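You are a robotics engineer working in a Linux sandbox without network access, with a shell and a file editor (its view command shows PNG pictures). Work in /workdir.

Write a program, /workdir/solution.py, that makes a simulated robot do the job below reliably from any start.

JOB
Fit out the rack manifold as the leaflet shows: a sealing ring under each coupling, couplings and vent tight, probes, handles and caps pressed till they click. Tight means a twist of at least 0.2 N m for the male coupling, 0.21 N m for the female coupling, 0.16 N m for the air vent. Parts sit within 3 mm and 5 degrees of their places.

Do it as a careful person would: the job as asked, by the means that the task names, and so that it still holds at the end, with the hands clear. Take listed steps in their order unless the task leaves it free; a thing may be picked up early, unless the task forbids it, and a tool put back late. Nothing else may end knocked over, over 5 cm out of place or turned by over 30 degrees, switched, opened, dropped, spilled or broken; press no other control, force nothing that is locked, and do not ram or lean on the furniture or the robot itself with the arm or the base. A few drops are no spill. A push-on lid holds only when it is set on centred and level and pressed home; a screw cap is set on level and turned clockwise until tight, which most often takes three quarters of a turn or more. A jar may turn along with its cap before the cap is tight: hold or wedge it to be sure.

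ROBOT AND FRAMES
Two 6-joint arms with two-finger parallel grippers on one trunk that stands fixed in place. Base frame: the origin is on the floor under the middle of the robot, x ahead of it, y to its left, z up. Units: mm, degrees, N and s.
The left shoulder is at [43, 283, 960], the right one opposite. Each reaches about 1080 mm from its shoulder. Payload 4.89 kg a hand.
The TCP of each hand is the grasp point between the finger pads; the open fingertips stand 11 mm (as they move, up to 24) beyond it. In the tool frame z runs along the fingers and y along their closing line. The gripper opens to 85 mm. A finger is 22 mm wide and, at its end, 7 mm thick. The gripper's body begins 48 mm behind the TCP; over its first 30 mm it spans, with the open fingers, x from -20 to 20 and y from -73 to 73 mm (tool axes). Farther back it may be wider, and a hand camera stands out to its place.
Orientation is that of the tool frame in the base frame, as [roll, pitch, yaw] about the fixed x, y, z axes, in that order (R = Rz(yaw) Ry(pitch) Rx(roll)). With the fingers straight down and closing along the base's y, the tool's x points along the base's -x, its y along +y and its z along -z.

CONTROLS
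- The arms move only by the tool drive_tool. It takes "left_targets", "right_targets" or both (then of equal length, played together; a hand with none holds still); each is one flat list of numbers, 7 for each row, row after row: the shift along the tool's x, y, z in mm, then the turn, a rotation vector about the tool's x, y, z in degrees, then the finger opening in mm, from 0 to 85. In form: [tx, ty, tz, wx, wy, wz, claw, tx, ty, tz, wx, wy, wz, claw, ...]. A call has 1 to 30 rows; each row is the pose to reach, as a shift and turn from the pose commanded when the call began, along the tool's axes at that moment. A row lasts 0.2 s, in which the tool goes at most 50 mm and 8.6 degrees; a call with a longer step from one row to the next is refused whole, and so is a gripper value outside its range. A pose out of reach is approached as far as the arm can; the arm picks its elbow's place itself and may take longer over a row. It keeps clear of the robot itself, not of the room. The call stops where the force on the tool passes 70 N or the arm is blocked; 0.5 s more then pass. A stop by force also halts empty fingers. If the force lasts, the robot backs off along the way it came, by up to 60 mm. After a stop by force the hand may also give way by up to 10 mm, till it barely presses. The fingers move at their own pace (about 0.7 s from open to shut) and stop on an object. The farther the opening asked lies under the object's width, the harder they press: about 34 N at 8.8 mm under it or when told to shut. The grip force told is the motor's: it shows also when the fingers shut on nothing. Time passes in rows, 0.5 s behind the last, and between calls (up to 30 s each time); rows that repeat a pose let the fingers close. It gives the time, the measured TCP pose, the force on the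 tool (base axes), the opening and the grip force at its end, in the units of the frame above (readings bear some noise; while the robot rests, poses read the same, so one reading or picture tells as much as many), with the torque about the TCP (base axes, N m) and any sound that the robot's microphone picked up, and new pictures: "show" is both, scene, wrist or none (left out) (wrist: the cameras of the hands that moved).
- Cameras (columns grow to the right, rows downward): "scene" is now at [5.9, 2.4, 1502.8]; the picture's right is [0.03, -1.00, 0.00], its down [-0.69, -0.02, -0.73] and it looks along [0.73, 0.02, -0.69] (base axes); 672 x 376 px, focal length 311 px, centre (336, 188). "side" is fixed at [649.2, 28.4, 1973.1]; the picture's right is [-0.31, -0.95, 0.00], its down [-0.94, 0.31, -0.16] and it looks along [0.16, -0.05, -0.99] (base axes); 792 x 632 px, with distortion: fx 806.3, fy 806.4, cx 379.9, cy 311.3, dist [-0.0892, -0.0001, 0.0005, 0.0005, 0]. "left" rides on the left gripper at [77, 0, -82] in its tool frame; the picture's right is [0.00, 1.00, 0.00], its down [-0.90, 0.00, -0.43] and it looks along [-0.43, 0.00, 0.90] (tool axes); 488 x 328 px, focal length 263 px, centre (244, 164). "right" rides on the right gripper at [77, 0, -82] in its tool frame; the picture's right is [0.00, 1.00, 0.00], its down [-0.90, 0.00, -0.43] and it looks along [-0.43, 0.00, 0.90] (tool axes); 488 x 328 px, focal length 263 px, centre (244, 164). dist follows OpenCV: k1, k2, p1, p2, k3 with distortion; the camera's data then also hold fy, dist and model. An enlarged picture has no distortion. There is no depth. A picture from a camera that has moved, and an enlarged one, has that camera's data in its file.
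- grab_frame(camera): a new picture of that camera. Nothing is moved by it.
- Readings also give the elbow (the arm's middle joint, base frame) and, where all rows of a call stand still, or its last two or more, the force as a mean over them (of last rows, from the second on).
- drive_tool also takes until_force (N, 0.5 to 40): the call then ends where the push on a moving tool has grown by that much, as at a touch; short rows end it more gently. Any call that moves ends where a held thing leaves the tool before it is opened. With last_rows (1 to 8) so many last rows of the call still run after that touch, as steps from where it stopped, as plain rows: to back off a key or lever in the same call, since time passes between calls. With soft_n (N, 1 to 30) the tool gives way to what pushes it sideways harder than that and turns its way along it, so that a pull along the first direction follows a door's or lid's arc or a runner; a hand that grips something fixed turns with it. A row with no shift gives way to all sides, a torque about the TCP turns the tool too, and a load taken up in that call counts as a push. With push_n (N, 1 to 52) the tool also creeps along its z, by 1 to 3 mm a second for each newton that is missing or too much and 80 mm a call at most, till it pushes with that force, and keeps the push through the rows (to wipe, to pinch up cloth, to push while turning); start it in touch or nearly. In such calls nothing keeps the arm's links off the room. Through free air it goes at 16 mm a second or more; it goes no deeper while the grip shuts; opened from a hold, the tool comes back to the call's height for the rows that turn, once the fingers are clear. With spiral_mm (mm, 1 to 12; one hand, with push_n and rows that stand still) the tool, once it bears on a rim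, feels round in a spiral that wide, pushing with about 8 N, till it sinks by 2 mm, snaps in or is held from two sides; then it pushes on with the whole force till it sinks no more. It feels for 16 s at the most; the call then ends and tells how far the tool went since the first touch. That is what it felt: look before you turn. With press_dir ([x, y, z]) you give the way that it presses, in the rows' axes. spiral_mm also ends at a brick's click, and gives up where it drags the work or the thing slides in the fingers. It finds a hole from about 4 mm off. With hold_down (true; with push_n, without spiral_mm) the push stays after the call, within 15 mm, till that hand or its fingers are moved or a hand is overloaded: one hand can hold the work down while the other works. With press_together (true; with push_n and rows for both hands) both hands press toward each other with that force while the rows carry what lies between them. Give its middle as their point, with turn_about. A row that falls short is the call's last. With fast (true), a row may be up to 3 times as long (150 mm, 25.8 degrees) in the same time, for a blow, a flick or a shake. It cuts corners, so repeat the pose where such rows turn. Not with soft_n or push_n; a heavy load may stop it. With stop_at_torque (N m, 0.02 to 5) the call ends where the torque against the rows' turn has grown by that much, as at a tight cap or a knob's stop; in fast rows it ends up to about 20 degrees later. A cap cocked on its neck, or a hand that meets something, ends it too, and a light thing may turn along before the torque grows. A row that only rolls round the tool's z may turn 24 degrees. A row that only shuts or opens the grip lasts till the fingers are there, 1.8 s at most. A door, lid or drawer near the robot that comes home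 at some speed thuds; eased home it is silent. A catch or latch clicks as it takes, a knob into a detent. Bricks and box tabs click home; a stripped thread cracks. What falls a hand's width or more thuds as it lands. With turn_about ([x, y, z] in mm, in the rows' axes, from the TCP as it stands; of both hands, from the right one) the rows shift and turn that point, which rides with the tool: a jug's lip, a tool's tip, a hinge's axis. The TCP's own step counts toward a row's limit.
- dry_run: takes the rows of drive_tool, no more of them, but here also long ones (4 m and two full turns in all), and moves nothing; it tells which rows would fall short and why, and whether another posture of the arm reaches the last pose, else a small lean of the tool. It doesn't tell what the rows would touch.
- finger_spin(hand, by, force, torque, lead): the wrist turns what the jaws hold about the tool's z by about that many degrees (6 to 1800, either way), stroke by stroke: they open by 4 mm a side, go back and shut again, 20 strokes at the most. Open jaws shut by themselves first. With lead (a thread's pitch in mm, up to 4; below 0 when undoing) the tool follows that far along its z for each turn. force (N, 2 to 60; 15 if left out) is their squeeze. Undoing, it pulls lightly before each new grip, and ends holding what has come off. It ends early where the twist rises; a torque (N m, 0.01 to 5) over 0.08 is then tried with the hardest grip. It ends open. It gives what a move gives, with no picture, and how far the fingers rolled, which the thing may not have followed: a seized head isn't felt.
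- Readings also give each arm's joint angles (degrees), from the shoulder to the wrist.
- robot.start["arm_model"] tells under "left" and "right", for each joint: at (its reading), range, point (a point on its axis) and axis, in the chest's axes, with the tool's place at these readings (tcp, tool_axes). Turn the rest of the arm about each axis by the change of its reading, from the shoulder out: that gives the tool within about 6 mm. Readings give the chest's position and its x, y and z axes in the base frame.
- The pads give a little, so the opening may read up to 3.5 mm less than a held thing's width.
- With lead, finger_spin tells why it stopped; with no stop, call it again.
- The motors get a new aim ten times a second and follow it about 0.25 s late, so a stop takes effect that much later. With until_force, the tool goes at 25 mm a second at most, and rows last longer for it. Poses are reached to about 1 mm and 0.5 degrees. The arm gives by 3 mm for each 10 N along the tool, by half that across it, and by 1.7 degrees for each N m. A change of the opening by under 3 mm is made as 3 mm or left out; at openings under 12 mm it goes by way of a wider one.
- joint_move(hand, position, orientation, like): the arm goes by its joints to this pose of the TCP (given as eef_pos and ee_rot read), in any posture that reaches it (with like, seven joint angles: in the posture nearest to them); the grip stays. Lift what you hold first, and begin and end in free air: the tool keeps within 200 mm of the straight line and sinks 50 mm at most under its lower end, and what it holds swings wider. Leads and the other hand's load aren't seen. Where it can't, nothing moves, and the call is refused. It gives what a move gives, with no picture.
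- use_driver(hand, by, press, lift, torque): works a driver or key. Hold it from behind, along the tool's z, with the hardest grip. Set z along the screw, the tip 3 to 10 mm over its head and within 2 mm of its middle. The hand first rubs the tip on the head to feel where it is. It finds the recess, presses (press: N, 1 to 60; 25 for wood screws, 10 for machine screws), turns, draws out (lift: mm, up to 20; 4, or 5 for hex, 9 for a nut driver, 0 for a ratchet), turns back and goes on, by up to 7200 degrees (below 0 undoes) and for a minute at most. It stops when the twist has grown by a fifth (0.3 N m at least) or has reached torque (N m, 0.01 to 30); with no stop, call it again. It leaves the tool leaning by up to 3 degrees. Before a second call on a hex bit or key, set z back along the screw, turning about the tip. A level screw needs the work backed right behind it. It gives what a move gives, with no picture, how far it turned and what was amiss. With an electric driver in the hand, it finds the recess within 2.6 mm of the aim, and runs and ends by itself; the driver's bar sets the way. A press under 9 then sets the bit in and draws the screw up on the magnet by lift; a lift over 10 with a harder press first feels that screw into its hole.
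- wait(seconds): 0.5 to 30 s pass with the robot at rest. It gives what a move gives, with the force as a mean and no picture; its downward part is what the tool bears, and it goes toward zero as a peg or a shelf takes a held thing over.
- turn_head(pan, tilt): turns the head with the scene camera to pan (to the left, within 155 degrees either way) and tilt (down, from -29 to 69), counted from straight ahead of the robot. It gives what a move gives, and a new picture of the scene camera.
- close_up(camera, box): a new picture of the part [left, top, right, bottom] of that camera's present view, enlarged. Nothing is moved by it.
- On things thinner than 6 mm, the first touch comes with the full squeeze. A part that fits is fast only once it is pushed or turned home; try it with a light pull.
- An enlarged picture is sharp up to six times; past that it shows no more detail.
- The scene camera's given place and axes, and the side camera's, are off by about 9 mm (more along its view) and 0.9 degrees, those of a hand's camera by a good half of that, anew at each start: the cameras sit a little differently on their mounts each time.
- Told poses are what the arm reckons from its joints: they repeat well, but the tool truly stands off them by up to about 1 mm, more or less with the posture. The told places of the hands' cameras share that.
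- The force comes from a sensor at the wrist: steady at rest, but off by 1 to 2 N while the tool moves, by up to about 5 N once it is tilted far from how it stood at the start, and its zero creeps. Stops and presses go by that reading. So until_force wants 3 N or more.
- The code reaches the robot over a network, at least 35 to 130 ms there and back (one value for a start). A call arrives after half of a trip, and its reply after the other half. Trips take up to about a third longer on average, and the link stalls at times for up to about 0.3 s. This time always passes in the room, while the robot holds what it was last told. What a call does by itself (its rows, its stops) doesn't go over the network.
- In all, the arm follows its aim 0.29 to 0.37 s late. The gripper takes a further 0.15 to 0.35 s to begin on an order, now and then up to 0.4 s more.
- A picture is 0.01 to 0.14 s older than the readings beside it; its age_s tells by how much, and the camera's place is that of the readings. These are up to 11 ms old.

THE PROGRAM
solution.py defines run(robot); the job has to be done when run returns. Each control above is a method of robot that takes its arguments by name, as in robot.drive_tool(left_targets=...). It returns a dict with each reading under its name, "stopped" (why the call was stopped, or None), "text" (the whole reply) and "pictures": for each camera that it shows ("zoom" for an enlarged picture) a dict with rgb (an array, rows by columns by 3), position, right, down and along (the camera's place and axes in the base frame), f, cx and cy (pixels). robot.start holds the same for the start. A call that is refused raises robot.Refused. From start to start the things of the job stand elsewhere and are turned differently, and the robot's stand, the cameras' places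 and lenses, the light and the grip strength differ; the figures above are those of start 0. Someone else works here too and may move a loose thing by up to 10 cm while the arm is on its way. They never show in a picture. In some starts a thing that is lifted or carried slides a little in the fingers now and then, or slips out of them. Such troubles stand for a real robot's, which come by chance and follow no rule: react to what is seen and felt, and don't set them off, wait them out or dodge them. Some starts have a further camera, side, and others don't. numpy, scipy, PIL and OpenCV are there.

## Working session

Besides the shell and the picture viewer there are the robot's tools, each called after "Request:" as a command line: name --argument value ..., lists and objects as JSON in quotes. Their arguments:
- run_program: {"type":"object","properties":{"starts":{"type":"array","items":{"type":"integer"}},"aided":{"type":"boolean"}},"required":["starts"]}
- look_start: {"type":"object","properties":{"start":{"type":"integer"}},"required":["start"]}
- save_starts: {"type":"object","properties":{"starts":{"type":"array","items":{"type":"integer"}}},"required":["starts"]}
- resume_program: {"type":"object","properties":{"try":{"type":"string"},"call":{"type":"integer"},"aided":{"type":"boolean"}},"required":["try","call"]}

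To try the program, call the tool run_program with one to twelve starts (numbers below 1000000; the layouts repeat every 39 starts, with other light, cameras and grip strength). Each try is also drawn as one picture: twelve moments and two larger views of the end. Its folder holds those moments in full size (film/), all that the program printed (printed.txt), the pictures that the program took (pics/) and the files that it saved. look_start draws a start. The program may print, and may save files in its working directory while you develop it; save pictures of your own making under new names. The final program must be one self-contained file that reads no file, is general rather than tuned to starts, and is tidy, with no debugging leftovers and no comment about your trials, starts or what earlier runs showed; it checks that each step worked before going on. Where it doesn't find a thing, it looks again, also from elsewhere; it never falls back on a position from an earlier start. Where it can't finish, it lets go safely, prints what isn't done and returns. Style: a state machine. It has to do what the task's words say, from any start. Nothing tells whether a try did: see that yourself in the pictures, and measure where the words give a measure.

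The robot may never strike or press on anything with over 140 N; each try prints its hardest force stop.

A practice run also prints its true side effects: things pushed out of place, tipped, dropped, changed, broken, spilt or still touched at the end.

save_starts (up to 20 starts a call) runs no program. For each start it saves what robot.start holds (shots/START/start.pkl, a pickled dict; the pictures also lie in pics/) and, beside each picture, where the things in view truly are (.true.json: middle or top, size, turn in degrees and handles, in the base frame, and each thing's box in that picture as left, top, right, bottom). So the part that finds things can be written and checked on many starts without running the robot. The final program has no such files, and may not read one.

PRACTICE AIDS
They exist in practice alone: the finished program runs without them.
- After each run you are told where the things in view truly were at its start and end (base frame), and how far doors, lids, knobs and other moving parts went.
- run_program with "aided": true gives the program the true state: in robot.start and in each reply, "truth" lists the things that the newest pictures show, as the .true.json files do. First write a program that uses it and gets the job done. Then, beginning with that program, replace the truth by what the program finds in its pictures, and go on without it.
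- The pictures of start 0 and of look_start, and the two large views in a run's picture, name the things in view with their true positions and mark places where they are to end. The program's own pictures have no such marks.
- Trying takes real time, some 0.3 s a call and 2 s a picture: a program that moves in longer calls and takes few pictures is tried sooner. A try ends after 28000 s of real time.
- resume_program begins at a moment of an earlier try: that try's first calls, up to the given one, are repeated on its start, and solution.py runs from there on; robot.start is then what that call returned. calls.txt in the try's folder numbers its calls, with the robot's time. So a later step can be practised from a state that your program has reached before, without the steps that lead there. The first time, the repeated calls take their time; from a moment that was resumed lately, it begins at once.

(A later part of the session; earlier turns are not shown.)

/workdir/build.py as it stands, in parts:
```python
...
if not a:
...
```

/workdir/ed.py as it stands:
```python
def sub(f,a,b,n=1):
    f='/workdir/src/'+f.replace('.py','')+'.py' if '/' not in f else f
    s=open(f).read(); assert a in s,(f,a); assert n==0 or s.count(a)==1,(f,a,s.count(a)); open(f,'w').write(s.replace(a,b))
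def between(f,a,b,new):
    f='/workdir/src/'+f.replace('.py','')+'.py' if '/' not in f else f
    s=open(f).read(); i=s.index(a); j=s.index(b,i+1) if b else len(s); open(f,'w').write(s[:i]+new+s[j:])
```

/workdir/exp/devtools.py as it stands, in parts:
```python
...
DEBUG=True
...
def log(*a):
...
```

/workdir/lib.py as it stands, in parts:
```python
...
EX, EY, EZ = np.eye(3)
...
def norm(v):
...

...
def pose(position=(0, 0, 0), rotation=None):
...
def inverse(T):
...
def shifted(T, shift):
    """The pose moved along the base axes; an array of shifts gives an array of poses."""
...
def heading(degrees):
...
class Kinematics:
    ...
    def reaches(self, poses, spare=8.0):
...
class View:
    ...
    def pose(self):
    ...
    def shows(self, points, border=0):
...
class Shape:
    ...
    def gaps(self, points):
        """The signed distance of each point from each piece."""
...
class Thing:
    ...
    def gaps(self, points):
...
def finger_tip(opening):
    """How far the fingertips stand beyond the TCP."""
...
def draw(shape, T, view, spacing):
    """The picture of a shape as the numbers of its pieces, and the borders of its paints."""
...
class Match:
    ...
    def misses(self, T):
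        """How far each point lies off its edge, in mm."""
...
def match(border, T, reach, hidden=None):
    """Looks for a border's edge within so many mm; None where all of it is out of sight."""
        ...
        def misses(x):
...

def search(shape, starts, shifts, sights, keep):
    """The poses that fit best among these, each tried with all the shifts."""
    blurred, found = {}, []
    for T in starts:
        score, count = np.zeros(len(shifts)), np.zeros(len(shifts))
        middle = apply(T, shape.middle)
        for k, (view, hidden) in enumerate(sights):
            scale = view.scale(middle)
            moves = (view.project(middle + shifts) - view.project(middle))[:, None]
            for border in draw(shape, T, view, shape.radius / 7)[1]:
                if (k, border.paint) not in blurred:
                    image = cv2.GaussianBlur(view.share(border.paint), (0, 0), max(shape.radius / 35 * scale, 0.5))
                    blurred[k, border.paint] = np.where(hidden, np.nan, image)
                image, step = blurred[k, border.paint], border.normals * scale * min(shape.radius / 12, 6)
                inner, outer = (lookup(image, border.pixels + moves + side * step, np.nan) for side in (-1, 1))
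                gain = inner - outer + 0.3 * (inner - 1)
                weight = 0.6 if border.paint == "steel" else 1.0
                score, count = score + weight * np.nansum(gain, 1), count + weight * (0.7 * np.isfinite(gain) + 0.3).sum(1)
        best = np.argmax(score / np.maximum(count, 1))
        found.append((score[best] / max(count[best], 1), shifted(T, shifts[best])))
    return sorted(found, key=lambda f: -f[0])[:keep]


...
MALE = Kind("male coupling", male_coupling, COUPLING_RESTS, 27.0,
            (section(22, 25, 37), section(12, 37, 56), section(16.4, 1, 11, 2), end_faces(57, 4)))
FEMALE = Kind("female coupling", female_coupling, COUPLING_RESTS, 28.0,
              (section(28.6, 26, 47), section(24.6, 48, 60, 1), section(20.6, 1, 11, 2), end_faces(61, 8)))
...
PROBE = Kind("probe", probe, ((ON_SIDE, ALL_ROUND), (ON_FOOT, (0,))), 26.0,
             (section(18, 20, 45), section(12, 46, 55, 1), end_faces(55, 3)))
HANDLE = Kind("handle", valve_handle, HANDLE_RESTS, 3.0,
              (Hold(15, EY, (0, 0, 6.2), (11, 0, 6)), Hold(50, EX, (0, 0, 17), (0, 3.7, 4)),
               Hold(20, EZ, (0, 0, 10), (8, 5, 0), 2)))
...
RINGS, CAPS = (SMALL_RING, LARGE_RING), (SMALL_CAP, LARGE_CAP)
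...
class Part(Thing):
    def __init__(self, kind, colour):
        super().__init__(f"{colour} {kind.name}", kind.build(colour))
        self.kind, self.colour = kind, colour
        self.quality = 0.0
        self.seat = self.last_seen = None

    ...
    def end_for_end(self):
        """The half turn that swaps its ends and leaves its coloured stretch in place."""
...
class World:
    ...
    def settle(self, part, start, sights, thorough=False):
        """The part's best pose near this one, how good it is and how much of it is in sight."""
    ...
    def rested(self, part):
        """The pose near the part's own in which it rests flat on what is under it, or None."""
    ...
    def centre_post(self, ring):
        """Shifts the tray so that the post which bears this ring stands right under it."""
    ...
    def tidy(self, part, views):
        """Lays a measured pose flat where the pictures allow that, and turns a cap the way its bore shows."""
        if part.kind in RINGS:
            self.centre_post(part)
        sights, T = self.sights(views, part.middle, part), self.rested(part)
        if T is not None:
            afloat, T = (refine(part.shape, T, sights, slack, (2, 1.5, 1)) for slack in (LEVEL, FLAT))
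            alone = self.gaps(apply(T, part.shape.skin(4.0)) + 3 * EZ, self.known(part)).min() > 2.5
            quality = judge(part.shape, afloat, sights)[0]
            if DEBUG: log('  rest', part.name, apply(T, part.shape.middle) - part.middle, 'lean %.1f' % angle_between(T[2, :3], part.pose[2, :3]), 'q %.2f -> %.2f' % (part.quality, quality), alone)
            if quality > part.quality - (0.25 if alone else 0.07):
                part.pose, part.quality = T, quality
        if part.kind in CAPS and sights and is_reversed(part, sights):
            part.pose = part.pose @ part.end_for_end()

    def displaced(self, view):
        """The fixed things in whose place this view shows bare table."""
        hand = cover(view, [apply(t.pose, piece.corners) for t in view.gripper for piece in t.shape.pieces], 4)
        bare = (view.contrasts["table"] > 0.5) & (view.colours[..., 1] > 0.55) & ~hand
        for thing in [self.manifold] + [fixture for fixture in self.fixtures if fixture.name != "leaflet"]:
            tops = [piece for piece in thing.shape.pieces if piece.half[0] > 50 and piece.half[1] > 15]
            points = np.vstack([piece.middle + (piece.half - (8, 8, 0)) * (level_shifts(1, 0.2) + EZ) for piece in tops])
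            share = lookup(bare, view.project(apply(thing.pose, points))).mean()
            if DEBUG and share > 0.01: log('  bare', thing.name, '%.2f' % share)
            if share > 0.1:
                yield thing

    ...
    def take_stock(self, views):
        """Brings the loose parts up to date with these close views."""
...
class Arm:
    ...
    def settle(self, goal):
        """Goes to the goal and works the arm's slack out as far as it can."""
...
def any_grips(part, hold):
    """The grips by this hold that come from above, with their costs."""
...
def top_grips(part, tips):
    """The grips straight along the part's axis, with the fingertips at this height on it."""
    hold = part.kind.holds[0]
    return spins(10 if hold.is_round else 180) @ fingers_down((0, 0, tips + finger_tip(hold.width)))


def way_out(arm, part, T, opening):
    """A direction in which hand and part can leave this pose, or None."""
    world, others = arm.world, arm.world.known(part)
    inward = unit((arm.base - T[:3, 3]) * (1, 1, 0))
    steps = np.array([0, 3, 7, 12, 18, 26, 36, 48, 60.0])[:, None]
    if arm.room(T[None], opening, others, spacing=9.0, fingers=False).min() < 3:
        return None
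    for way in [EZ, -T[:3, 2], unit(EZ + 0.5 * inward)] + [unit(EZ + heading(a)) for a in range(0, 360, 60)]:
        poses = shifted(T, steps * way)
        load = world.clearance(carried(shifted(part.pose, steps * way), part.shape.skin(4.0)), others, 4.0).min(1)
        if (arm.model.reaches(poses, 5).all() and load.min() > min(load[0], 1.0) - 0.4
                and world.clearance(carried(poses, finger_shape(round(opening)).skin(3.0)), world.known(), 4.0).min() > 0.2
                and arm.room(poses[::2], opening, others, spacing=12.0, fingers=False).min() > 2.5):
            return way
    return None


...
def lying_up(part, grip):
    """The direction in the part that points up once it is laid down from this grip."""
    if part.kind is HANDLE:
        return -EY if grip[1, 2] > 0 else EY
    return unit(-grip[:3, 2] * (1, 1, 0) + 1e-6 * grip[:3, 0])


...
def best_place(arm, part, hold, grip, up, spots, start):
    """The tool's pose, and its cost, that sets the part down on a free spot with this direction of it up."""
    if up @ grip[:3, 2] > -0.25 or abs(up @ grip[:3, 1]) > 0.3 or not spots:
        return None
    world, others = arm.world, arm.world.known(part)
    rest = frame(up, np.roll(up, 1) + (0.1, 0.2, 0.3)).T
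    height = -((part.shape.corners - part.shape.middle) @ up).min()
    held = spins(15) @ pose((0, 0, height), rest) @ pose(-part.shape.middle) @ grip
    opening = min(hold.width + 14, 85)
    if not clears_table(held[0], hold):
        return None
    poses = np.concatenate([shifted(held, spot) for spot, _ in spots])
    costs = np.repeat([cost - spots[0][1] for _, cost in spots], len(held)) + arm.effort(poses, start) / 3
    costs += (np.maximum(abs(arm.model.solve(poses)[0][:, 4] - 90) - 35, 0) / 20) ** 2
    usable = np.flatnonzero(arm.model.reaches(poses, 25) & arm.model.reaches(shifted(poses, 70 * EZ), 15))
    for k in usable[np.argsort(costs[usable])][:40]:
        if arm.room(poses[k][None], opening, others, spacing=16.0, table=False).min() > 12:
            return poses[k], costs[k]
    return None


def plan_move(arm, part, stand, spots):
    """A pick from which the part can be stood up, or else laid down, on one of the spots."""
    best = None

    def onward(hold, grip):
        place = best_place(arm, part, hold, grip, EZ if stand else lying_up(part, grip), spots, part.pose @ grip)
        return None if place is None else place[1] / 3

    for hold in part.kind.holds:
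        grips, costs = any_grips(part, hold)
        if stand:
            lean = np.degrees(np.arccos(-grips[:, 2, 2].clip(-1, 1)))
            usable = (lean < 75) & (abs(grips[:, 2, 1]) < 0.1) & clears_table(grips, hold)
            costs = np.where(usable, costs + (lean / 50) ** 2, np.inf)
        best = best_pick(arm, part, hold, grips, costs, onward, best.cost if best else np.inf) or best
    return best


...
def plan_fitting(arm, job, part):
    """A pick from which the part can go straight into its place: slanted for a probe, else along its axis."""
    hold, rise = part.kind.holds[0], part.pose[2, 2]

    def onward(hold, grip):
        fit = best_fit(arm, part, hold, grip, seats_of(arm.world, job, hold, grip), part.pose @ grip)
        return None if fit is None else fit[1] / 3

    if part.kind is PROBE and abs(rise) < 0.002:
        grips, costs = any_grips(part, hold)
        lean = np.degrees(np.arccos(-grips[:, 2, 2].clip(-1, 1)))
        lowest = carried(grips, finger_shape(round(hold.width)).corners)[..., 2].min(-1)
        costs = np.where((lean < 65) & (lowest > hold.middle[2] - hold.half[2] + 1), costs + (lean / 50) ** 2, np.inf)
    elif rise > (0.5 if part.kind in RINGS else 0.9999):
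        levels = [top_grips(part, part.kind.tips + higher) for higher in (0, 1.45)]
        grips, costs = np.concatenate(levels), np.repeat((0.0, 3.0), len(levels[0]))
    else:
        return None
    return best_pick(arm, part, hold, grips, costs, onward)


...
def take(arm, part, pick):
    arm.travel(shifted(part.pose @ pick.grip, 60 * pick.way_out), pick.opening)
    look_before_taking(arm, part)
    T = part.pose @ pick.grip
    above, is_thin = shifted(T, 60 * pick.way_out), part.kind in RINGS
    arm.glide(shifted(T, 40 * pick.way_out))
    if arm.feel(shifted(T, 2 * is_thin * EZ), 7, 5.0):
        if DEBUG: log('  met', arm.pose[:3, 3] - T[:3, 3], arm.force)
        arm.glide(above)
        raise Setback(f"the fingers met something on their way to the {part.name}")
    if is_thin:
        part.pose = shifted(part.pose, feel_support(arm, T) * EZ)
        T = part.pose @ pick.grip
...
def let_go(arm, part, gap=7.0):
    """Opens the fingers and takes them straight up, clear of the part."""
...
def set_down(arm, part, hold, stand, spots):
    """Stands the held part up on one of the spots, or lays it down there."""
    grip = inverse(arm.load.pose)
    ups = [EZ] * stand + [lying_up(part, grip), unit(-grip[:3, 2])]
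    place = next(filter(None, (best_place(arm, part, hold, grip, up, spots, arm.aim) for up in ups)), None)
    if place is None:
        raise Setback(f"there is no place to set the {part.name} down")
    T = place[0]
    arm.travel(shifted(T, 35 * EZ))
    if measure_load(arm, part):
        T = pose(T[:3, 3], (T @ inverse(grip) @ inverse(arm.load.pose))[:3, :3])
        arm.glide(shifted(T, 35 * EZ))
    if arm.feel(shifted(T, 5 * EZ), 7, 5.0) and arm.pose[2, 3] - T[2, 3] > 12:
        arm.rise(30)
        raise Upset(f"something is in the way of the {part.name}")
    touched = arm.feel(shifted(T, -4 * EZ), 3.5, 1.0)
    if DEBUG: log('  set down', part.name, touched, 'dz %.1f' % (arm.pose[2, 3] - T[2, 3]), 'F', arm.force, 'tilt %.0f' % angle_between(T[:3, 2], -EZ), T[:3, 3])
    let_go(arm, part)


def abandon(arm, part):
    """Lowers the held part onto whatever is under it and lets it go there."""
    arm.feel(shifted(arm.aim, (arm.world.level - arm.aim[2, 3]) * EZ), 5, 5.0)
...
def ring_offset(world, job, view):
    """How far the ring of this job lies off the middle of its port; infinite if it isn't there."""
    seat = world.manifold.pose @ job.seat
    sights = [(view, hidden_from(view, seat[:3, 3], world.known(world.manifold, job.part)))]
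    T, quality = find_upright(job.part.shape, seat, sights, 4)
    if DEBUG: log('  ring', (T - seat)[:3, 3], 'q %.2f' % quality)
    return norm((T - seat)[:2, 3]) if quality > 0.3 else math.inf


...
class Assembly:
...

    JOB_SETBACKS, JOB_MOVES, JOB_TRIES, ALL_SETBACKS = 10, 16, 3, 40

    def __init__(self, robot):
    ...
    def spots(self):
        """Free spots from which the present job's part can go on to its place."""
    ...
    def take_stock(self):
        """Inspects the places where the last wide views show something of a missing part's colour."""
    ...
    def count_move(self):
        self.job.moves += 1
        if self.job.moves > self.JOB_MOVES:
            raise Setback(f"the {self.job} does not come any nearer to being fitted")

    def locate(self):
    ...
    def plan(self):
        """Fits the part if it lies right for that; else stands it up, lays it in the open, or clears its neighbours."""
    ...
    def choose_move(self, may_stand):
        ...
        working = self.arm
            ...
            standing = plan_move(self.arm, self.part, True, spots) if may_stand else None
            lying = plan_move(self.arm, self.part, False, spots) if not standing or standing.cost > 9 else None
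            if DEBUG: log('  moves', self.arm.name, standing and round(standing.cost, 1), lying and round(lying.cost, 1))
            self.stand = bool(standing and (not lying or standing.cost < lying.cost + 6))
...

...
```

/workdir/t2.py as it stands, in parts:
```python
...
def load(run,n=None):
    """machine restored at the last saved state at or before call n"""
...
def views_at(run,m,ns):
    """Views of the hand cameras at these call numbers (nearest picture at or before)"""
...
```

View /workdir/pics/m2.png

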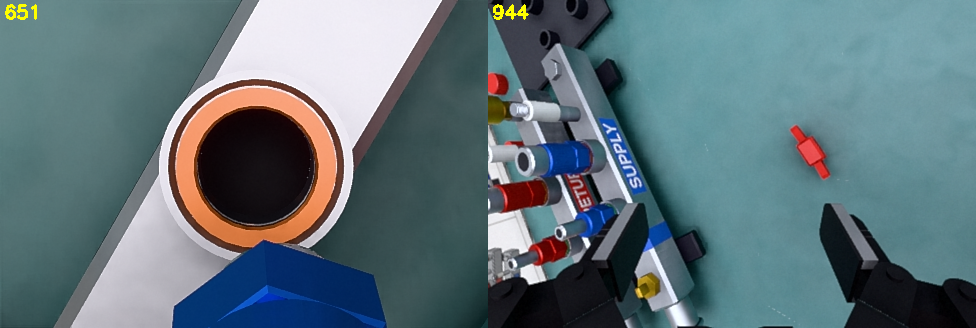

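```bash
cd /workdir && cat > e_tmp.py <<'EOF'
from ed import *
sub('g_world','if share > 0.1:','if share > (0.25 if thing is self.manifold else 0.15):')
sub('m_mounting','return norm((T - seat)[:2, 3]) if quality > 0.3 else math.inf','return norm((T - seat)[:2, 3]) if quality > 0.15 else math.inf')
# orientation
sub('g_world','''        """Lays a measured pose flat where the pictures allow that, and turns a cap the way its bore shows."""
        if part.kind in RINGS:
            self.centre_post(part)
        sights, T = self.sights(views, part.middle, part), self.rested(part)
''','''        """Turns a measured pose the way the part's ends show, and lays it flat where the pictures allow that."""
        sights = self.sights(views, part.middle, part)
        if part.kind in RINGS:
            self.centre_post(part)
        elif part.kind in (MALE, FEMALE, PROBE) and sights:
            T, quality, _ = self.settle(part, part.pose @ part.end_for_end(), sights)
            if DEBUG: log('  ends', part.name, '%.1f %.1f' % (steel_shown(part.shape, part.pose, sights), steel_shown(part.shape, T, sights)), 'q %.2f %.2f' % (part.quality, quality))
            if quality > part.quality - 0.08 and steel_shown(part.shape, T, sights) > 1.5 * steel_shown(part.shape, part.pose, sights):
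                part.pose, part.quality = T, quality
        T = self.rested(part)
''')
sub('e_fitting','''def search(''','''def steel_shown(shape, T, sights):
    """How much of the outline of the shape's steel pieces the pictures bear out."""
    matches = [match(border, T, 2.0, hidden) for view, hidden in sights
               for border in draw(shape, T, view, shape.radius / 14)[1] if border.paint == "steel"]
    return sum((np.exp(-m.misses(T) ** 2) * m.weights).sum() for m in matches if m)


def search(''')
# rings
sub('k_grips','''def way_out(''','''def upright_grips(part):
    """The top grips on a part that stands, at the usual height or a little over it, with their costs."""
    levels = [top_grips(part, part.kind.tips + higher) for higher in (0, 1.45)]
    stands = part.pose[2, 2] > (0.5 if part.kind in RINGS else 0.9999)
    return np.concatenate(levels), np.repeat((0.0, 3.0) if stands else (np.inf, np.inf), len(levels[0]))


def way_out(''')
sub('k_grips','''    elif rise > (0.5 if part.kind in RINGS else 0.9999):
        levels = [top_grips(part, part.kind.tips + higher) for higher in (0, 1.45)]
        grips, costs = np.concatenate(levels), np.repeat((0.0, 3.0), len(levels[0]))
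    else:
        return None
''','''    else:
        grips, costs = upright_grips(part)
''')
sub('k_grips','''    hold, rise = part.kind.holds[0], part.pose[2, 2]
''','''    hold = part.kind.holds[0]
''')
sub('k_grips','if part.kind is PROBE and abs(rise) < 0.002:','if part.kind is PROBE and abs(part.pose[2, 2]) < 0.002:')
sub('k_grips','''        grips, costs = any_grips(part, hold)
        if stand:
''','''        grips, costs = upright_grips(part) if part.kind in RINGS else any_grips(part, hold)
        if stand and part.kind not in RINGS:
''')
sub('k_grips','''    height = -((part.shape.corners - part.shape.middle) @ up).min()
    held''','''    height = -((part.shape.corners - part.shape.middle) @ up).min() + 2.8 * (part.kind in RINGS)
    held''')
sub('k_grips','''    usable = np.flatnonzero(arm.model.reaches(poses, 25)''','''    if up[2] < 0.5:
        axes = (poses @ inverse(grip))[:, :3, 2]
        costs += (100 - world.gaps(poses[:, :3, 3] + 100 * axes, others, 100.0)) / 30
        costs += part.times_laid * (1 - axes @ heading(140 * part.times_laid))
    usable = np.flatnonzero(arm.model.reaches(poses, 25)''')
sub('k_grips','''    if part.kind is HANDLE:
        return -EY''','''    if part.kind in RINGS:
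        return EZ
    if part.kind is HANDLE:
        return -EY''')
sub('f_parts','''        self.quality = 0.0
''','''        self.quality, self.times_laid = 0.0, 0
''')
sub('l_handling','''    let_go(arm, part)


def abandon''','''    let_go(arm, part)
    part.times_laid += 1


def abandon''')
sub('l_handling','''        T = part.pose @ pick.grip
    arm.settle(T)''','''        T = shifted(part.pose @ pick.grip, -max(pick.grip[2, 3] - finger_tip(pick.hold.width) + 0.4, 0) * EZ)
    arm.settle(T)''')
sub('n_machine','''            lying = plan_move(self.arm, self.part, False, spots) if not standing or standing.cost > 9 else None
''','''            awkward = not standing or standing.cost > 9 + 3 * self.part.times_laid
            lying = plan_move(self.arm, self.part, False, spots) if awkward else None
''')
sub('n_machine','''        if self.job.moves > self.JOB_MOVES:
''','''        if self.job.moves > self.JOB_MOVES:
            self.job.setbacks = self.JOB_SETBACKS
''')
sub('n_machine','10, 16, 3, 40','12, 24, 3, 40')
EOF
python3 e_tmp.py && python3 build.py dev && python3 namecheck.py | grep undefined; grep -n "def restore" -A14 exp/devtools.py | head -30; cat > t15.py <<'EOF'
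from t2 import *
m=load('020_start8',600); W=m.world; a=m.arms[0]; j=m.job; print(j)
m.part=[p for p in W.parts if p.kind in RINGS and p.seat is None and p.pose is not None][0]
m.use=lambda a:a
print(m.plan(), m.pick and m.pick.cost, m.stand, m.spots()[0])
print(best_place(m.arm,m.part,m.pick.hold,m.pick.grip,EZ,m.spots(),m.arm.aim))
m=load('020_start21',810); W=m.world; V=views_at('020_start21',m,(799,802)); W.take_stock(V)
print([(p.middle,p.pose[:3,2]) for p in W.parts if p.kind is PROBE])
EOF
python3 t15.py
```

```text
undefined self in top
undefined _KEEP in keep
31:def restore(d,W,arms=()):
32-    W.level,W.table=d['level'],d['table']; W.manifold.pose=d['manifold']
33-    shapes={'ring':RING_TRAY,'socket':SOCKET_TRAY,'carton':CARTON,'leaflet':LEAFLET}
34-    W.fixtures=[Thing(n,shapes[s],T) for n,s,T in d['fixtures']]
35-    for p,v in zip(W.parts,d['parts']): p.__dict__.update(v)
36-    for a in arms:
37-        a.camera.mount,a.camera.balance,load,a.aim,a.claw=d[a.name][:5]; a.offset,a.heights=d[a.name][5] if len(d[a.name])>5 else (a.offset,{})
38-        if load is not None: a.load=Thing(W.parts[load[0]].name,W.parts[load[0]].shape,load[1])
39-def snapshot(W,arms,n=0):
40-    names={id(RING_TRAY):'ring',id(SOCKET_TRAY):'socket',id(CARTON):'carton',id(LEAFLET):'leaflet'}
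41-    d=dict(n=n,level=W.level,table=W.table,manifold=W.manifold.pose,fixtures=[(f.name,names[id(f.shape)],f.pose) for f in W.fixtures],
42-           parts=[{k:v for k,v in p.__dict__.items() if k not in('kind','shape')} for p in W.parts])
43-    for a in arms: d[a.name]=(a.camera.mount,a.camera.balance,a.load and ([p.shape for p in W.parts].index(a.load.shape),a.load.pose),a.aim,a.claw,(a.offset,a.heights))
44-    return d
45-def checkpoint(robot,W,arms,tag=''):
orange large ring on the return bar
State.MOVE_PART 0.393360565687099 True (array([520.  ,   0.  , 739.12]), np.float64(0.7647079151031778))
(array([[ -0.64,   0.77,   0.  , 520.  ],
       [  0.77,   0.64,   0.  ,   0.  ],
       [  0.  ,   0.  ,  -1.  , 764.51],
       [  0.  ,   0.  ,   0.  ,   1.  ]]), np.float64(0.6540522325294409))
[(array([619.76, 399.06, 748.57]), array([ 0.42, -0.91,  0.  ])), (array([1038.25,  357.57,  748.65]), array([-0.02, -1.  ,  0.  ]))]
```

Request:
run_program --starts '[1,2,3,9,11,13,16,23,25,30,35,37]' --aided true

```text
start 1: the program ran to its end; ended at 2372 s after 1390 calls; force stops 0; side effects: none; picture: runs/021_start1/film.png
truly, at the start (base frame, mm): rack manifold middle [790.0, 117.0, 777.0], turned -90.0 degrees; small sealing ring middle [738.0, 345.0, 761.0], turned -90.0 degrees; large sealing ring middle [738.0, 400.0, 761.0], turned -90.0 degrees; small sealing ring middle [800.0, 345.0, 761.0], turned -90.0 degrees; large sealing ring middle [800.0, 400.0, 761.0], turned -90.0 degrees; male coupling middle [648.0, -116.0, 752.0], turned -110.0 degrees; small dust cap middle [811.0, -204.0, 760.0], turned -160.0 degrees; female coupling middle [646.0, 41.0, 754.0], turned -71.0 degrees; large dust cap middle [762.0, -154.0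, 757.0], turned 11.0 degrees; temperature probe middle [686.0, 513.0, 749.0], turned -73.0 degrees; valve handle middle [927.0, 387.0, 747.0], turned 19.0 degrees; male coupling middle [943.0, -223.0, 752.0], turned -93.0 degrees; small dust cap middle [791.0, -312.0, 750.0], turned 117.0 degrees; female coupling middle [647.0, -32.0, 754.0], turned 160.0 degrees; large dust cap middle [551.0, -166.0, 747.0], turned 163.0 degrees; temperature probe middle [839.0, 346.0, 759.0], turned -89.0 degrees
truly, at the end (base frame, mm): rack manifold middle [790.0, 117.0, 777.0], turned -90.0 degrees; small sealing ring middle [748.0, 145.0, 806.0], turned -150.0 degrees; large sealing ring middle [748.0, 80.0, 806.0], turned -136.0 degrees; small sealing ring middle [832.0, 145.0, 806.0], turned -117.0 degrees; large sealing ring middle [832.0, 80.0, 806.0], turned -120.0 degrees; male coupling middle [748.0, 145.0, 825.0], turned -98.0 degrees; small dust cap middle [748.0, 145.0, 848.0], turned -96.0 degrees; female coupling middle [748.0, 80.0, 827.0], turned -85.0 degrees; large dust cap middle [748.0, 80.0, 855.0], turned 38.0 degrees; temperature probe middle [748.0, 30.0, 821.0], turned -178.0 degrees; valve handle middle [748.0, 222.0, 812.0], turned -90.0 degrees; male coupling middle [832.0, 145.0, 825.0], turned 21.0 degrees; small dust cap middle [832.0, 145.0, 848.0], turned 60.0 degrees; female coupling middle [832.0, 80.0, 827.0], turned 46.0 degrees; large dust cap middle [832.0, 80.0, 855.0], turned -135.0 degrees; temperature probe middle [832.0, 30.0, 821.0], turned -178.0 degrees
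left: [] setbacks 3

start 2: the program ran to its end; ended at 2297 s after 1329 calls; force stops 0; side effects: none; picture: runs/021_start2/film.png
truly, at the start (base frame, mm): rack manifold middle [791.0, 18.0, 777.0], turned 176.0 degrees; small sealing ring middle [788.0, 245.0, 761.0], turned -90.0 degrees; large sealing ring middle [788.0, 300.0, 761.0], turned -90.0 degrees; small sealing ring middle [850.0, 245.0, 761.0], turned -90.0 degrees; large sealing ring middle [850.0, 300.0, 761.0], turned -90.0 degrees; male coupling middle [803.0, -258.0, 763.0], turned 49.0 degrees; small dust cap middle [1038.0, -180.0, 750.0], turned 153.0 degrees; female coupling middle [702.0, -257.0, 754.0], turned 7.0 degrees; large dust cap middle [696.0, -360.0, 747.0], turned -86.0 degrees; temperature probe middle [813.0, 421.0, 749.0], turned -96.0 degrees; valve handle middle [703.0, 233.0, 747.0], turned 5.0 degrees; male coupling middle [969.0, -384.0, 752.0], turned 118.0 degrees; small dust cap middle [714.0, -172.0, 750.0], turned 29.0 degrees; female coupling middle [987.0, -225.0, 755.0], turned 135.0 degrees; large dust cap middle [897.0, -238.0, 757.0], turned 17.0 degrees; temperature probe middle [915.0, 380.0, 759.0], turned 25.0 degrees
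truly, at the end (base frame, mm): rack manifold middle [750.0, 19.0, 777.0], turned 175.0 degrees; small sealing ring middle [775.0, -25.0, 806.0], turned -81.0 degrees; large sealing ring middle [710.0, -20.0, 806.0], turned -85.0 degrees; small sealing ring middle [782.0, 59.0, 806.0], turned -114.0 degrees; large sealing ring middle [716.0, 64.0, 806.0], turned -167.0 degrees; male coupling middle [781.0, 59.0, 825.0], turned -19.0 degrees; small dust cap middle [781.0, 59.0, 848.0], turned -175.0 degrees; female coupling middle [716.0, 64.0, 827.0], turned -61.0 degrees; large dust cap middle [716.0, 64.0, 855.0], turned -8.0 degrees; temperature probe middle [660.0, -16.0, 821.0], turned 88.0 degrees; valve handle middle [858.0, 53.0, 812.0], turned 176.0 degrees; male coupling middle [775.0, -25.0, 825.0], turned -88.0 degrees; small dust cap middle [775.0, -25.0, 848.0], turned 60.0 degrees; female coupling middle [710.0, -20.0, 827.0], turned 84.0 degrees; large dust cap middle [710.0, -20.0, 855.0], turned 40.0 degrees; temperature probe middle [667.0, 68.0, 822.0], turned 132.0 degrees
left: [] setbacks 1

start 3: the program ran to its end; ended at 3249 s after 1951 calls; force stops 0; side effects: none; picture: runs/021_start3/film.png
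truly, at the start (base frame, mm): rack manifold middle [824.0, 10.0, 777.0], turned 95.0 degrees; small sealing ring middle [721.0, 249.0, 761.0], turned -92.0 degrees; large sealing ring middle [723.0, 304.0, 761.0], turned -92.0 degrees; small sealing ring middle [783.0, 247.0, 761.0], turned -92.0 degrees; large sealing ring middle [785.0, 302.0, 761.0], turned -92.0 degrees; male coupling middle [826.0, -296.0, 762.0], turned 43.0 degrees; small dust cap middle [949.0, -76.0, 750.0], turned 174.0 degrees; female coupling middle [736.0, -402.0, 754.0], turned 114.0 degrees; large dust cap middle [593.0, -100.0, 747.0], turned 36.0 degrees; temperature probe middle [663.0, 154.0, 749.0], turned 113.0 degrees; valve handle middle [897.0, 225.0, 749.0], turned -6.0 degrees; male coupling middle [926.0, -191.0, 752.0], turned 100.0 degrees; small dust cap middle [960.0, -338.0, 750.0], turned 105.0 degrees; female coupling middle [697.0, -71.0, 754.0], turned 179.0 degrees; large dust cap middle [969.0, -280.0, 747.0], turned -86.0 degrees; temperature probe middle [644.0, 196.0, 749.0], turned -109.0 degrees
truly, at the end (base frame, mm): rack manifold middle [808.0, -4.0, 777.0], turned 96.0 degrees; small sealing ring middle [852.0, -27.0, 806.0], turned 157.0 degrees; large sealing ring middle [846.0, 38.0, 806.0], turned 151.0 degrees; small sealing ring middle [769.0, -36.0, 806.0], turned -163.0 degrees; large sealing ring middle [762.0, 29.0, 806.0], turned -149.0 degrees; male coupling middle [852.0, -27.0, 825.0], turned -104.0 degrees; small dust cap middle [852.0, -27.0, 848.0], turned 123.0 degrees; female coupling middle [845.0, 38.0, 827.0], turned 71.0 degrees; large dust cap middle [845.0, 38.0, 855.0], turned 105.0 degrees; temperature probe middle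 [813.0, 70.0, 749.0], turned 8.0 degrees; valve handle middle [860.0, -104.0, 812.0], turned 96.0 degrees; male coupling middle [769.0, -36.0, 825.0], turned -32.0 degrees; small dust cap middle [769.0, -36.0, 848.0], turned 58.0 degrees; female coupling middle [762.0, 29.0, 827.0], turned 58.0 degrees; large dust cap middle [762.0, 29.0, 855.0], turned -71.0 degrees; temperature probe middle [757.0, 79.0, 821.0], turned -179.0 degrees
left: ['white probe on the supply bar'] setbacks 13

start 9: the program ran to its end; ended at 2402 s after 1367 calls; force stops 0; side effects: none; picture: runs/021_start9/film.png
truly, at the start (base frame, mm): rack manifold middle [790.0, 17.0, 777.0], turned -90.0 degrees; small sealing ring middle [748.0, 269.0, 761.0], turned -90.0 degrees; large sealing ring middle [748.0, 324.0, 761.0], turned -90.0 degrees; small sealing ring middle [810.0, 269.0, 761.0], turned -90.0 degrees; large sealing ring middle [810.0, 324.0, 761.0], turned -90.0 degrees; male coupling middle [664.0, -166.0, 752.0], turned -45.0 degrees; small dust cap middle [963.0, 33.0, 750.0], turned 8.0 degrees; female coupling middle [755.0, -182.0, 762.0], turned 89.0 degrees; large dust cap middle [642.0, -414.0, 747.0], turned -91.0 degrees; temperature probe middle [924.0, 214.0, 749.0], turned 139.0 degrees; valve handle middle [657.0, 242.0, 747.0], turned -152.0 degrees; male coupling middle [655.0, 21.0, 752.0], turned 3.0 degrees; small dust cap middle [674.0, -62.0, 750.0], turned 84.0 degrees; female coupling middle [877.0, -196.0, 764.0], turned -174.0 degrees; large dust cap middle [948.0, -176.0, 747.0], turned 71.0 degrees; temperature probe middle [948.0, -7.0, 749.0], turned 173.0 degrees
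truly, at the end (base frame, mm): rack manifold middle [785.0, 13.0, 777.0], turned -91.0 degrees; small sealing ring middle [744.0, 42.0, 806.0], turned -93.0 degrees; large sealing ring middle [742.0, -23.0, 806.0], turned -180.0 degrees; small sealing ring middle [828.0, 40.0, 806.0], turned -109.0 degrees; large sealing ring middle [826.0, -25.0, 806.0], turned -85.0 degrees; male coupling middle [743.0, 42.0, 825.0], turned -4.0 degrees; small dust cap middle [743.0, 42.0, 848.0], turned 28.0 degrees; female coupling middle [742.0, -23.0, 827.0], turned -56.0 degrees; large dust cap middle [742.0, -23.0, 855.0], turned -24.0 degrees; temperature probe middle [741.0, -73.0, 822.0], turned -179.0 degrees; valve handle middle [745.0, 119.0, 812.0], turned 89.0 degrees; male coupling middle [827.0, 40.0, 825.0], turned -125.0 degrees; small dust cap middle [827.0, 40.0, 848.0], turned 169.0 degrees; female coupling middle [826.0, -25.0, 827.0], turned -127.0 degrees; large dust cap middle [826.0, -25.0, 855.0], turned 62.0 degrees; temperature probe middle [825.0, -75.0, 822.0], turned -173.0 degrees
left: [] setbacks 1

start 11: the program ran to its end; ended at 2339 s after 1380 calls; force stops 0; side effects: none; picture: runs/021_start11/film.png
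truly, at the start (base frame, mm): rack manifold middle [659.0, 61.0, 777.0], turned -180.0 degrees; small sealing ring middle [738.0, 295.0, 761.0], turned -90.0 degrees; large sealing ring middle [738.0, 350.0, 761.0], turned -90.0 degrees; small sealing ring middle [800.0, 295.0, 761.0], turned -90.0 degrees; large sealing ring middle [800.0, 350.0, 761.0], turned -90.0 degrees; male coupling middle [804.0, -322.0, 755.0], turned -12.0 degrees; small dust cap middle [859.0, -156.0, 760.0], turned -149.0 degrees; female coupling middle [957.0, -283.0, 754.0], turned -135.0 degrees; large dust cap middle [550.0, -151.0, 747.0], turned 135.0 degrees; temperature probe middle [765.0, 213.0, 749.0], turned 74.0 degrees; valve handle middle [741.0, 458.0, 747.0], turned 168.0 degrees; male coupling middle [947.0, -20.0, 752.0], turned 125.0 degrees; small dust cap middle [829.0, -103.0, 750.0], turned 18.0 degrees; female coupling middle [648.0, -153.0, 754.0], turned 30.0 degrees; large dust cap middle [868.0, -296.0, 755.0], turned 29.0 degrees; temperature probe middle [795.0, 260.0, 759.0], turned -83.0 degrees
truly, at the end (base frame, mm): rack manifold middle [659.0, 61.0, 777.0], turned -180.0 degrees; small sealing ring middle [687.0, 19.0, 806.0], turned -93.0 degrees; large sealing ring middle [622.0, 19.0, 806.0], turned -50.0 degrees; small sealing ring middle [686.0, 103.0, 806.0], turned -150.0 degrees; large sealing ring middle [621.0, 102.0, 806.0], turned -65.0 degrees; male coupling middle [686.0, 103.0, 825.0], turned -121.0 degrees; small dust cap middle [686.0, 103.0, 848.0], turned -111.0 degrees; female coupling middle [621.0, 103.0, 827.0], turned 5.0 degrees; large dust cap middle [621.0, 103.0, 855.0], turned -179.0 degrees; temperature probe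 middle [572.0, 18.0, 822.0], turned -90.0 degrees; valve handle middle [763.0, 103.0, 812.0], turned 0.0 degrees; male coupling middle [687.0, 19.0, 825.0], turned 20.0 degrees; small dust cap middle [687.0, 19.0, 848.0], turned 165.0 degrees; female coupling middle [622.0, 19.0, 827.0], turned -59.0 degrees; large dust cap middle [622.0, 19.0, 855.0], turned 98.0 degrees; temperature probe middle [571.0, 102.0, 822.0], turned -97.0 degrees
left: [] setbacks 4

start 13: the program ran to its end; ended at 2476 s after 1371 calls; force stops 0; side effects: none; picture: runs/021_start13/film.png
truly, at the start (base frame, mm): rack manifold middle [827.0, 21.0, 777.0], turned -89.0 degrees; small sealing ring middle [738.0, 245.0, 761.0], turned -90.0 degrees; large sealing ring middle [738.0, 300.0, 761.0], turned -90.0 degrees; small sealing ring middle [800.0, 245.0, 761.0], turned -90.0 degrees; large sealing ring middle [800.0, 300.0, 761.0], turned -90.0 degrees; male coupling middle [658.0, -23.0, 752.0], turned -89.0 degrees; small dust cap middle [937.0, -253.0, 750.0], turned -160.0 degrees; female coupling middle [873.0, -177.0, 760.0], turned 82.0 degrees; large dust cap middle [884.0, -297.0, 757.0], turned 91.0 degrees; temperature probe middle [671.0, 375.0, 749.0], turned 20.0 degrees; valve handle middle [952.0, 350.0, 747.0], turned -62.0 degrees; male coupling middle [792.0, -394.0, 752.0], turned 164.0 degrees; small dust cap middle [603.0, -253.0, 750.0], turned -64.0 degrees; female coupling middle [943.0, -299.0, 754.0], turned -87.0 degrees; large dust cap middle [962.0, -166.0, 747.0], turned -79.0 degrees; temperature probe middle [759.0, 415.0, 749.0], turned -43.0 degrees
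truly, at the end (base frame, mm): rack manifold middle [787.0, 16.0, 777.0], turned -89.0 degrees; small sealing ring middle [745.0, 43.0, 806.0], turned -126.0 degrees; large sealing ring middle [745.0, -21.0, 806.0], turned 129.0 degrees; small sealing ring middle [829.0, 45.0, 806.0], turned -82.0 degrees; large sealing ring middle [830.0, -21.0, 806.0], turned -136.0 degrees; male coupling middle [745.0, 43.0, 825.0], turned 53.0 degrees; small dust cap middle [745.0, 43.0, 848.0], turned -159.0 degrees; female coupling middle [746.0, -22.0, 827.0], turned 53.0 degrees; large dust cap middle [746.0, -22.0, 855.0], turned 142.0 degrees; temperature probe middle [831.0, -71.0, 822.0], turned -172.0 degrees; valve handle middle [744.0, 120.0, 812.0], turned -88.0 degrees; male coupling middle [829.0, 44.0, 825.0], turned 0.0 degrees; small dust cap middle [829.0, 44.0, 848.0], turned 3.0 degrees; female coupling middle [830.0, -21.0, 827.0], turned -140.0 degrees; large dust cap middle [830.0, -21.0, 855.0], turned -65.0 degrees; temperature probe middle [747.0, -72.0, 821.0], turned -178.0 degrees
left: [] setbacks 4

start 16: the program ran to its end; ended at 3983 s after 2609 calls; force stops 0; side effects: none; picture: runs/021_start16/film.png
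truly, at the start (base frame, mm): rack manifold middle [805.0, -18.0, 777.0], turned -90.0 degrees; small sealing ring middle [707.0, 233.0, 761.0], turned -87.0 degrees; large sealing ring middle [704.0, 288.0, 761.0], turned -87.0 degrees; small sealing ring middle [769.0, 236.0, 761.0], turned -87.0 degrees; large sealing ring middle [766.0, 291.0, 761.0], turned -87.0 degrees; male coupling middle [672.0, -76.0, 752.0], turned -17.0 degrees; small dust cap middle [986.0, -403.0, 750.0], turned -136.0 degrees; female coupling middle [663.0, -131.0, 754.0], turned -41.0 degrees; large dust cap middle [799.0, -460.0, 747.0], turned 121.0 degrees; temperature probe middle [652.0, 264.0, 750.0], turned -175.0 degrees; valve handle middle [919.0, 172.0, 747.0], turned 95.0 degrees; male coupling middle [946.0, -6.0, 752.0], turned -23.0 degrees; small dust cap middle [872.0, -223.0, 751.0], turned -3.0 degrees; female coupling middle [667.0, -288.0, 754.0], turned 169.0 degrees; large dust cap middle [927.0, -181.0, 747.0], turned -35.0 degrees; temperature probe middle [603.0, 231.0, 749.0], turned 46.0 degrees
truly, at the end (base frame, mm): rack manifold middle [805.0, -18.0, 777.0], turned -90.0 degrees; small sealing ring middle [763.0, 10.0, 806.0], turned -168.0 degrees; large sealing ring middle [931.0, -12.0, 741.0], turned -69.0 degrees; small sealing ring middle [847.0, 9.0, 806.0], turned -136.0 degrees; large sealing ring middle [519.0, -21.0, 741.0], turned -101.0 degrees; male coupling middle [763.0, 10.0, 825.0], turned 139.0 degrees; small dust cap middle [763.0, 10.0, 848.0], turned -47.0 degrees; female coupling middle [663.0, -131.0, 754.0], turned -41.0 degrees; large dust cap middle [799.0, -460.0, 747.0], turned 121.0 degrees; temperature probe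 middle [846.0, -106.0, 822.0], turned 178.0 degrees; valve handle middle [763.0, 87.0, 812.0], turned -90.0 degrees; male coupling middle [847.0, 9.0, 825.0], turned 3.0 degrees; small dust cap middle [847.0, 9.0, 848.0], turned -6.0 degrees; female coupling middle [908.0, -48.0, 755.0], turned 149.0 degrees; large dust cap middle [927.0, -181.0, 747.0], turned -35.0 degrees; temperature probe middle [816.0, -98.0, 767.0], turned -85.0 degrees
left: ['orange large ring on the supply bar', 'red female coupling on the return bar', 'blue female coupling on the supply bar'] setbacks 27

start 23: the program ran to its end; ended at 2581 s after 1514 calls; force stops 0; side effects: none; picture: runs/021_start23/film.png
truly, at the start (base frame, mm): rack manifold middle [840.0, 17.0, 777.0], turned -90.0 degrees; small sealing ring middle [816.0, 257.0, 761.0], turned -86.0 degrees; large sealing ring middle [812.0, 312.0, 761.0], turned -86.0 degrees; small sealing ring middle [878.0, 262.0, 761.0], turned -86.0 degrees; large sealing ring middle [874.0, 317.0, 761.0], turned -86.0 degrees; male coupling middle [985.0, -375.0, 752.0], turned -99.0 degrees; small dust cap middle [580.0, -214.0, 750.0], turned 156.0 degrees; female coupling middle [825.0, -386.0, 764.0], turned -138.0 degrees; large dust cap middle [729.0, -363.0, 753.0], turned -151.0 degrees; temperature probe middle [970.0, 86.0, 749.0], turned 26.0 degrees; valve handle middle [708.0, 240.0, 747.0], turned -141.0 degrees; male coupling middle [727.0, -295.0, 754.0], turned 91.0 degrees; small dust cap middle [714.0, -148.0, 750.0], turned 60.0 degrees; female coupling middle [714.0, -14.0, 754.0], turned 164.0 degrees; large dust cap middle [878.0, -315.0, 757.0], turned -26.0 degrees; temperature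 probe middle [892.0, 373.0, 759.0], turned -35.0 degrees
truly, at the end (base frame, mm): rack manifold middle [813.0, 9.0, 777.0], turned -89.0 degrees; small sealing ring middle [855.0, 37.0, 806.0], turned -84.0 degrees; large sealing ring middle [856.0, -28.0, 806.0], turned -26.0 degrees; small sealing ring middle [771.0, 37.0, 806.0], turned -94.0 degrees; large sealing ring middle [772.0, -29.0, 806.0], turned -144.0 degrees; male coupling middle [771.0, 36.0, 825.0], turned 6.0 degrees; small dust cap middle [771.0, 36.0, 848.0], turned -125.0 degrees; female coupling middle [772.0, -29.0, 827.0], turned -27.0 degrees; large dust cap middle [772.0, -29.0, 855.0], turned -109.0 degrees; temperature probe middle [772.0, -79.0, 822.0], turned -82.0 degrees; valve handle middle [770.0, 113.0, 812.0], turned -89.0 degrees; male coupling middle [855.0, 37.0, 825.0], turned -117.0 degrees; small dust cap middle [855.0, 37.0, 848.0], turned 132.0 degrees; female coupling middle [856.0, -28.0, 827.0], turned -89.0 degrees; large dust cap middle [856.0, -28.0, 855.0], turned 15.0 degrees; temperature probe middle [856.0, -78.0, 822.0], turned 152.0 degrees
left: [] setbacks 4

start 25: the program ran to its end; ended at 2233 s after 1348 calls; force stops 0; side effects: none; picture: runs/021_start25/film.png
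truly, at the start (base frame, mm): rack manifold middle [790.0, 17.0, 777.0], turned -90.0 degrees; small sealing ring middle [724.0, 239.0, 761.0], turned -89.0 degrees; large sealing ring middle [723.0, 294.0, 761.0], turned -89.0 degrees; small sealing ring middle [786.0, 241.0, 761.0], turned -89.0 degrees; large sealing ring middle [785.0, 296.0, 761.0], turned -89.0 degrees; male coupling middle [659.0, 70.0, 752.0], turned 16.0 degrees; small dust cap middle [951.0, -153.0, 750.0], turned -123.0 degrees; female coupling middle [672.0, -157.0, 754.0], turned -33.0 degrees; large dust cap middle [905.0, -335.0, 754.0], turned 18.0 degrees; temperature probe middle [905.0, 45.0, 749.0], turned 49.0 degrees; valve handle middle [932.0, 252.0, 747.0], turned -31.0 degrees; male coupling middle [796.0, -389.0, 752.0], turned 168.0 degrees; small dust cap middle [934.0, -15.0, 750.0], turned 144.0 degrees; female coupling middle [839.0, -181.0, 761.0], turned 90.0 degrees; large dust cap middle [602.0, -211.0, 747.0], turned -77.0 degrees; temperature probe middle [729.0, 414.0, 749.0], turned -176.0 degrees
truly, at the end (base frame, mm): rack manifold middle [790.0, 16.0, 777.0], turned -90.0 degrees; small sealing ring middle [747.0, 44.0, 806.0], turned -126.0 degrees; large sealing ring middle [748.0, -21.0, 806.0], turned -142.0 degrees; small sealing ring middle [832.0, 44.0, 806.0], turned -102.0 degrees; large sealing ring middle [832.0, -21.0, 806.0], turned -113.0 degrees; male coupling middle [748.0, 44.0, 825.0], turned -144.0 degrees; small dust cap middle [748.0, 44.0, 848.0], turned -178.0 degrees; female coupling middle [748.0, -21.0, 827.0], turned 16.0 degrees; large dust cap middle [748.0, -21.0, 855.0], turned -23.0 degrees; temperature probe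 middle [832.0, -71.0, 822.0], turned -179.0 degrees; valve handle middle [748.0, 121.0, 812.0], turned -90.0 degrees; male coupling middle [832.0, 44.0, 825.0], turned -121.0 degrees; small dust cap middle [832.0, 44.0, 848.0], turned -146.0 degrees; female coupling middle [832.0, -21.0, 827.0], turned -5.0 degrees; large dust cap middle [832.0, -21.0, 855.0], turned -35.0 degrees; temperature probe middle [748.0, -71.0, 822.0], turned -173.0 degrees
left: [] setbacks 1

start 30: the program ran to its end; ended at 2602 s after 1508 calls; force stops 0; side effects: none; picture: runs/021_start30/film.png
truly, at the start (base frame, mm): rack manifold middle [673.0, 42.0, 777.0], turned -17.0 degrees; small sealing ring middle [728.0, 261.0, 761.0], turned -93.0 degrees; large sealing ring middle [731.0, 316.0, 761.0], turned -93.0 degrees; small sealing ring middle [790.0, 257.0, 761.0], turned -93.0 degrees; large sealing ring middle [793.0, 312.0, 761.0], turned -93.0 degrees; male coupling middle [917.0, -304.0, 752.0], turned 86.0 degrees; small dust cap middle [807.0, -128.0, 750.0], turned -123.0 degrees; female coupling middle [672.0, -145.0, 754.0], turned 81.0 degrees; large dust cap middle [699.0, -291.0, 755.0], turned -62.0 degrees; temperature probe middle [797.0, 390.0, 759.0], turned 82.0 degrees; valve handle middle [930.0, 216.0, 747.0], turned 119.0 degrees; male coupling middle [945.0, -75.0, 752.0], turned -92.0 degrees; small dust cap middle [914.0, -206.0, 750.0], turned 90.0 degrees; female coupling middle [737.0, -137.0, 754.0], turned -98.0 degrees; large dust cap middle [926.0, -387.0, 747.0], turned 131.0 degrees; temperature probe middle [896.0, 295.0, 751.0], turned -5.0 degrees
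truly, at the end (base frame, mm): rack manifold middle [661.0, 32.0, 777.0], turned -17.0 degrees; small sealing ring middle [647.0, 80.0, 806.0], turned -122.0 degrees; large sealing ring middle [709.0, 61.0, 806.0], turned -124.0 degrees; small sealing ring middle [622.0, -1.0, 806.0], turned -65.0 degrees; large sealing ring middle [684.0, -20.0, 806.0], turned -83.0 degrees; male coupling middle [622.0, 0.0, 825.0], turned -2.0 degrees; small dust cap middle [622.0, 0.0, 848.0], turned -136.0 degrees; female coupling middle [684.0, -20.0, 827.0], turned 77.0 degrees; large dust cap middle [684.0, -20.0, 855.0], turned -15.0 degrees; temperature probe middle [757.0, 46.0, 821.0], turned 49.0 degrees; valve handle middle [549.0, 23.0, 812.0], turned 163.0 degrees; male coupling middle [647.0, 80.0, 825.0], turned -147.0 degrees; small dust cap middle [647.0, 80.0, 848.0], turned 105.0 degrees; female coupling middle [709.0, 61.0, 827.0], turned -120.0 degrees; large dust cap middle [709.0, 61.0, 855.0], turned -157.0 degrees; temperature probe middle [732.0, -34.0, 822.0], turned -104.0 degrees
left: [] setbacks 5

start 35: the program ran to its end; ended at 2316 s after 1348 calls; force stops 0; side effects: none; picture: runs/021_start35/film.png
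truly, at the start (base frame, mm): rack manifold middle [708.0, 55.0, 777.0], turned -151.0 degrees; small sealing ring middle [794.0, 275.0, 761.0], turned -68.0 degrees; large sealing ring middle [774.0, 326.0, 761.0], turned -68.0 degrees; small sealing ring middle [852.0, 298.0, 761.0], turned -68.0 degrees; large sealing ring middle [831.0, 349.0, 761.0], turned -68.0 degrees; male coupling middle [652.0, -282.0, 752.0], turned 22.0 degrees; small dust cap middle [893.0, -230.0, 760.0], turned 121.0 degrees; female coupling middle [646.0, -165.0, 754.0], turned -166.0 degrees; large dust cap middle [699.0, -134.0, 753.0], turned -40.0 degrees; temperature probe middle [904.0, 275.0, 751.0], turned -110.0 degrees; valve handle middle [743.0, 416.0, 754.0], turned -34.0 degrees; male coupling middle [839.0, -248.0, 762.0], turned -61.0 degrees; small dust cap middle [972.0, -75.0, 750.0], turned 65.0 degrees; female coupling middle [933.0, 37.0, 754.0], turned -79.0 degrees; large dust cap middle [826.0, -353.0, 747.0], turned 115.0 degrees; temperature probe middle [956.0, 377.0, 749.0], turned 0.0 degrees
truly, at the end (base frame, mm): rack manifold middle [708.0, 54.0, 777.0], turned -151.0 degrees; small sealing ring middle [752.0, 32.0, 806.0], turned -41.0 degrees; large sealing ring middle [696.0, 0.0, 806.0], turned -131.0 degrees; small sealing ring middle [711.0, 104.0, 806.0], turned -58.0 degrees; large sealing ring middle [655.0, 73.0, 806.0], turned -109.0 degrees; male coupling middle [712.0, 105.0, 825.0], turned 39.0 degrees; small dust cap middle [712.0, 105.0, 848.0], turned 20.0 degrees; female coupling middle [655.0, 73.0, 827.0], turned 104.0 degrees; large dust cap middle [655.0, 73.0, 855.0], turned -25.0 degrees; temperature probe middle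 [652.0, -25.0, 822.0], turned 176.0 degrees; valve handle middle [779.0, 142.0, 812.0], turned -151.0 degrees; male coupling middle [753.0, 31.0, 825.0], turned 20.0 degrees; small dust cap middle [753.0, 31.0, 848.0], turned -71.0 degrees; female coupling middle [696.0, 0.0, 827.0], turned -74.0 degrees; large dust cap middle [696.0, 0.0, 855.0], turned -157.0 degrees; temperature probe middle [611.0, 49.0, 822.0], turned -178.0 degrees
left: [] setbacks 2

start 37: the program ran to its end; ended at 2741 s after 1891 calls; force stops 0; side effects: none; picture: runs/021_start37/film.png
truly, at the start (base frame, mm): rack manifold middle [840.0, -33.0, 777.0], turned -90.0 degrees; small sealing ring middle [792.0, 191.0, 761.0], turned -95.0 degrees; large sealing ring middle [796.0, 246.0, 761.0], turned -95.0 degrees; small sealing ring middle [853.0, 186.0, 761.0], turned -95.0 degrees; large sealing ring middle [858.0, 241.0, 761.0], turned -95.0 degrees; male coupling middle [712.0, -338.0, 752.0], turned -57.0 degrees; small dust cap middle [1021.0, -308.0, 750.0], turned -13.0 degrees; female coupling middle [702.0, -125.0, 754.0], turned -142.0 degrees; large dust cap middle [706.0, -243.0, 747.0], turned -157.0 degrees; temperature probe middle [965.0, -72.0, 749.0], turned 134.0 degrees; valve handle middle [714.0, 150.0, 747.0], turned 51.0 degrees; male coupling middle [777.0, -216.0, 752.0], turned 47.0 degrees; small dust cap middle [858.0, -400.0, 760.0], turned -100.0 degrees; female coupling middle [983.0, -362.0, 755.0], turned 26.0 degrees; large dust cap middle [841.0, -302.0, 757.0], turned -90.0 degrees; temperature probe middle [796.0, 354.0, 749.0], turned -149.0 degrees
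truly, at the end (base frame, mm): 
left: ['orange large ring on the return bar', 'orange large ring on the supply bar', 'red female coupling on the return bar'] setbacks 25
```

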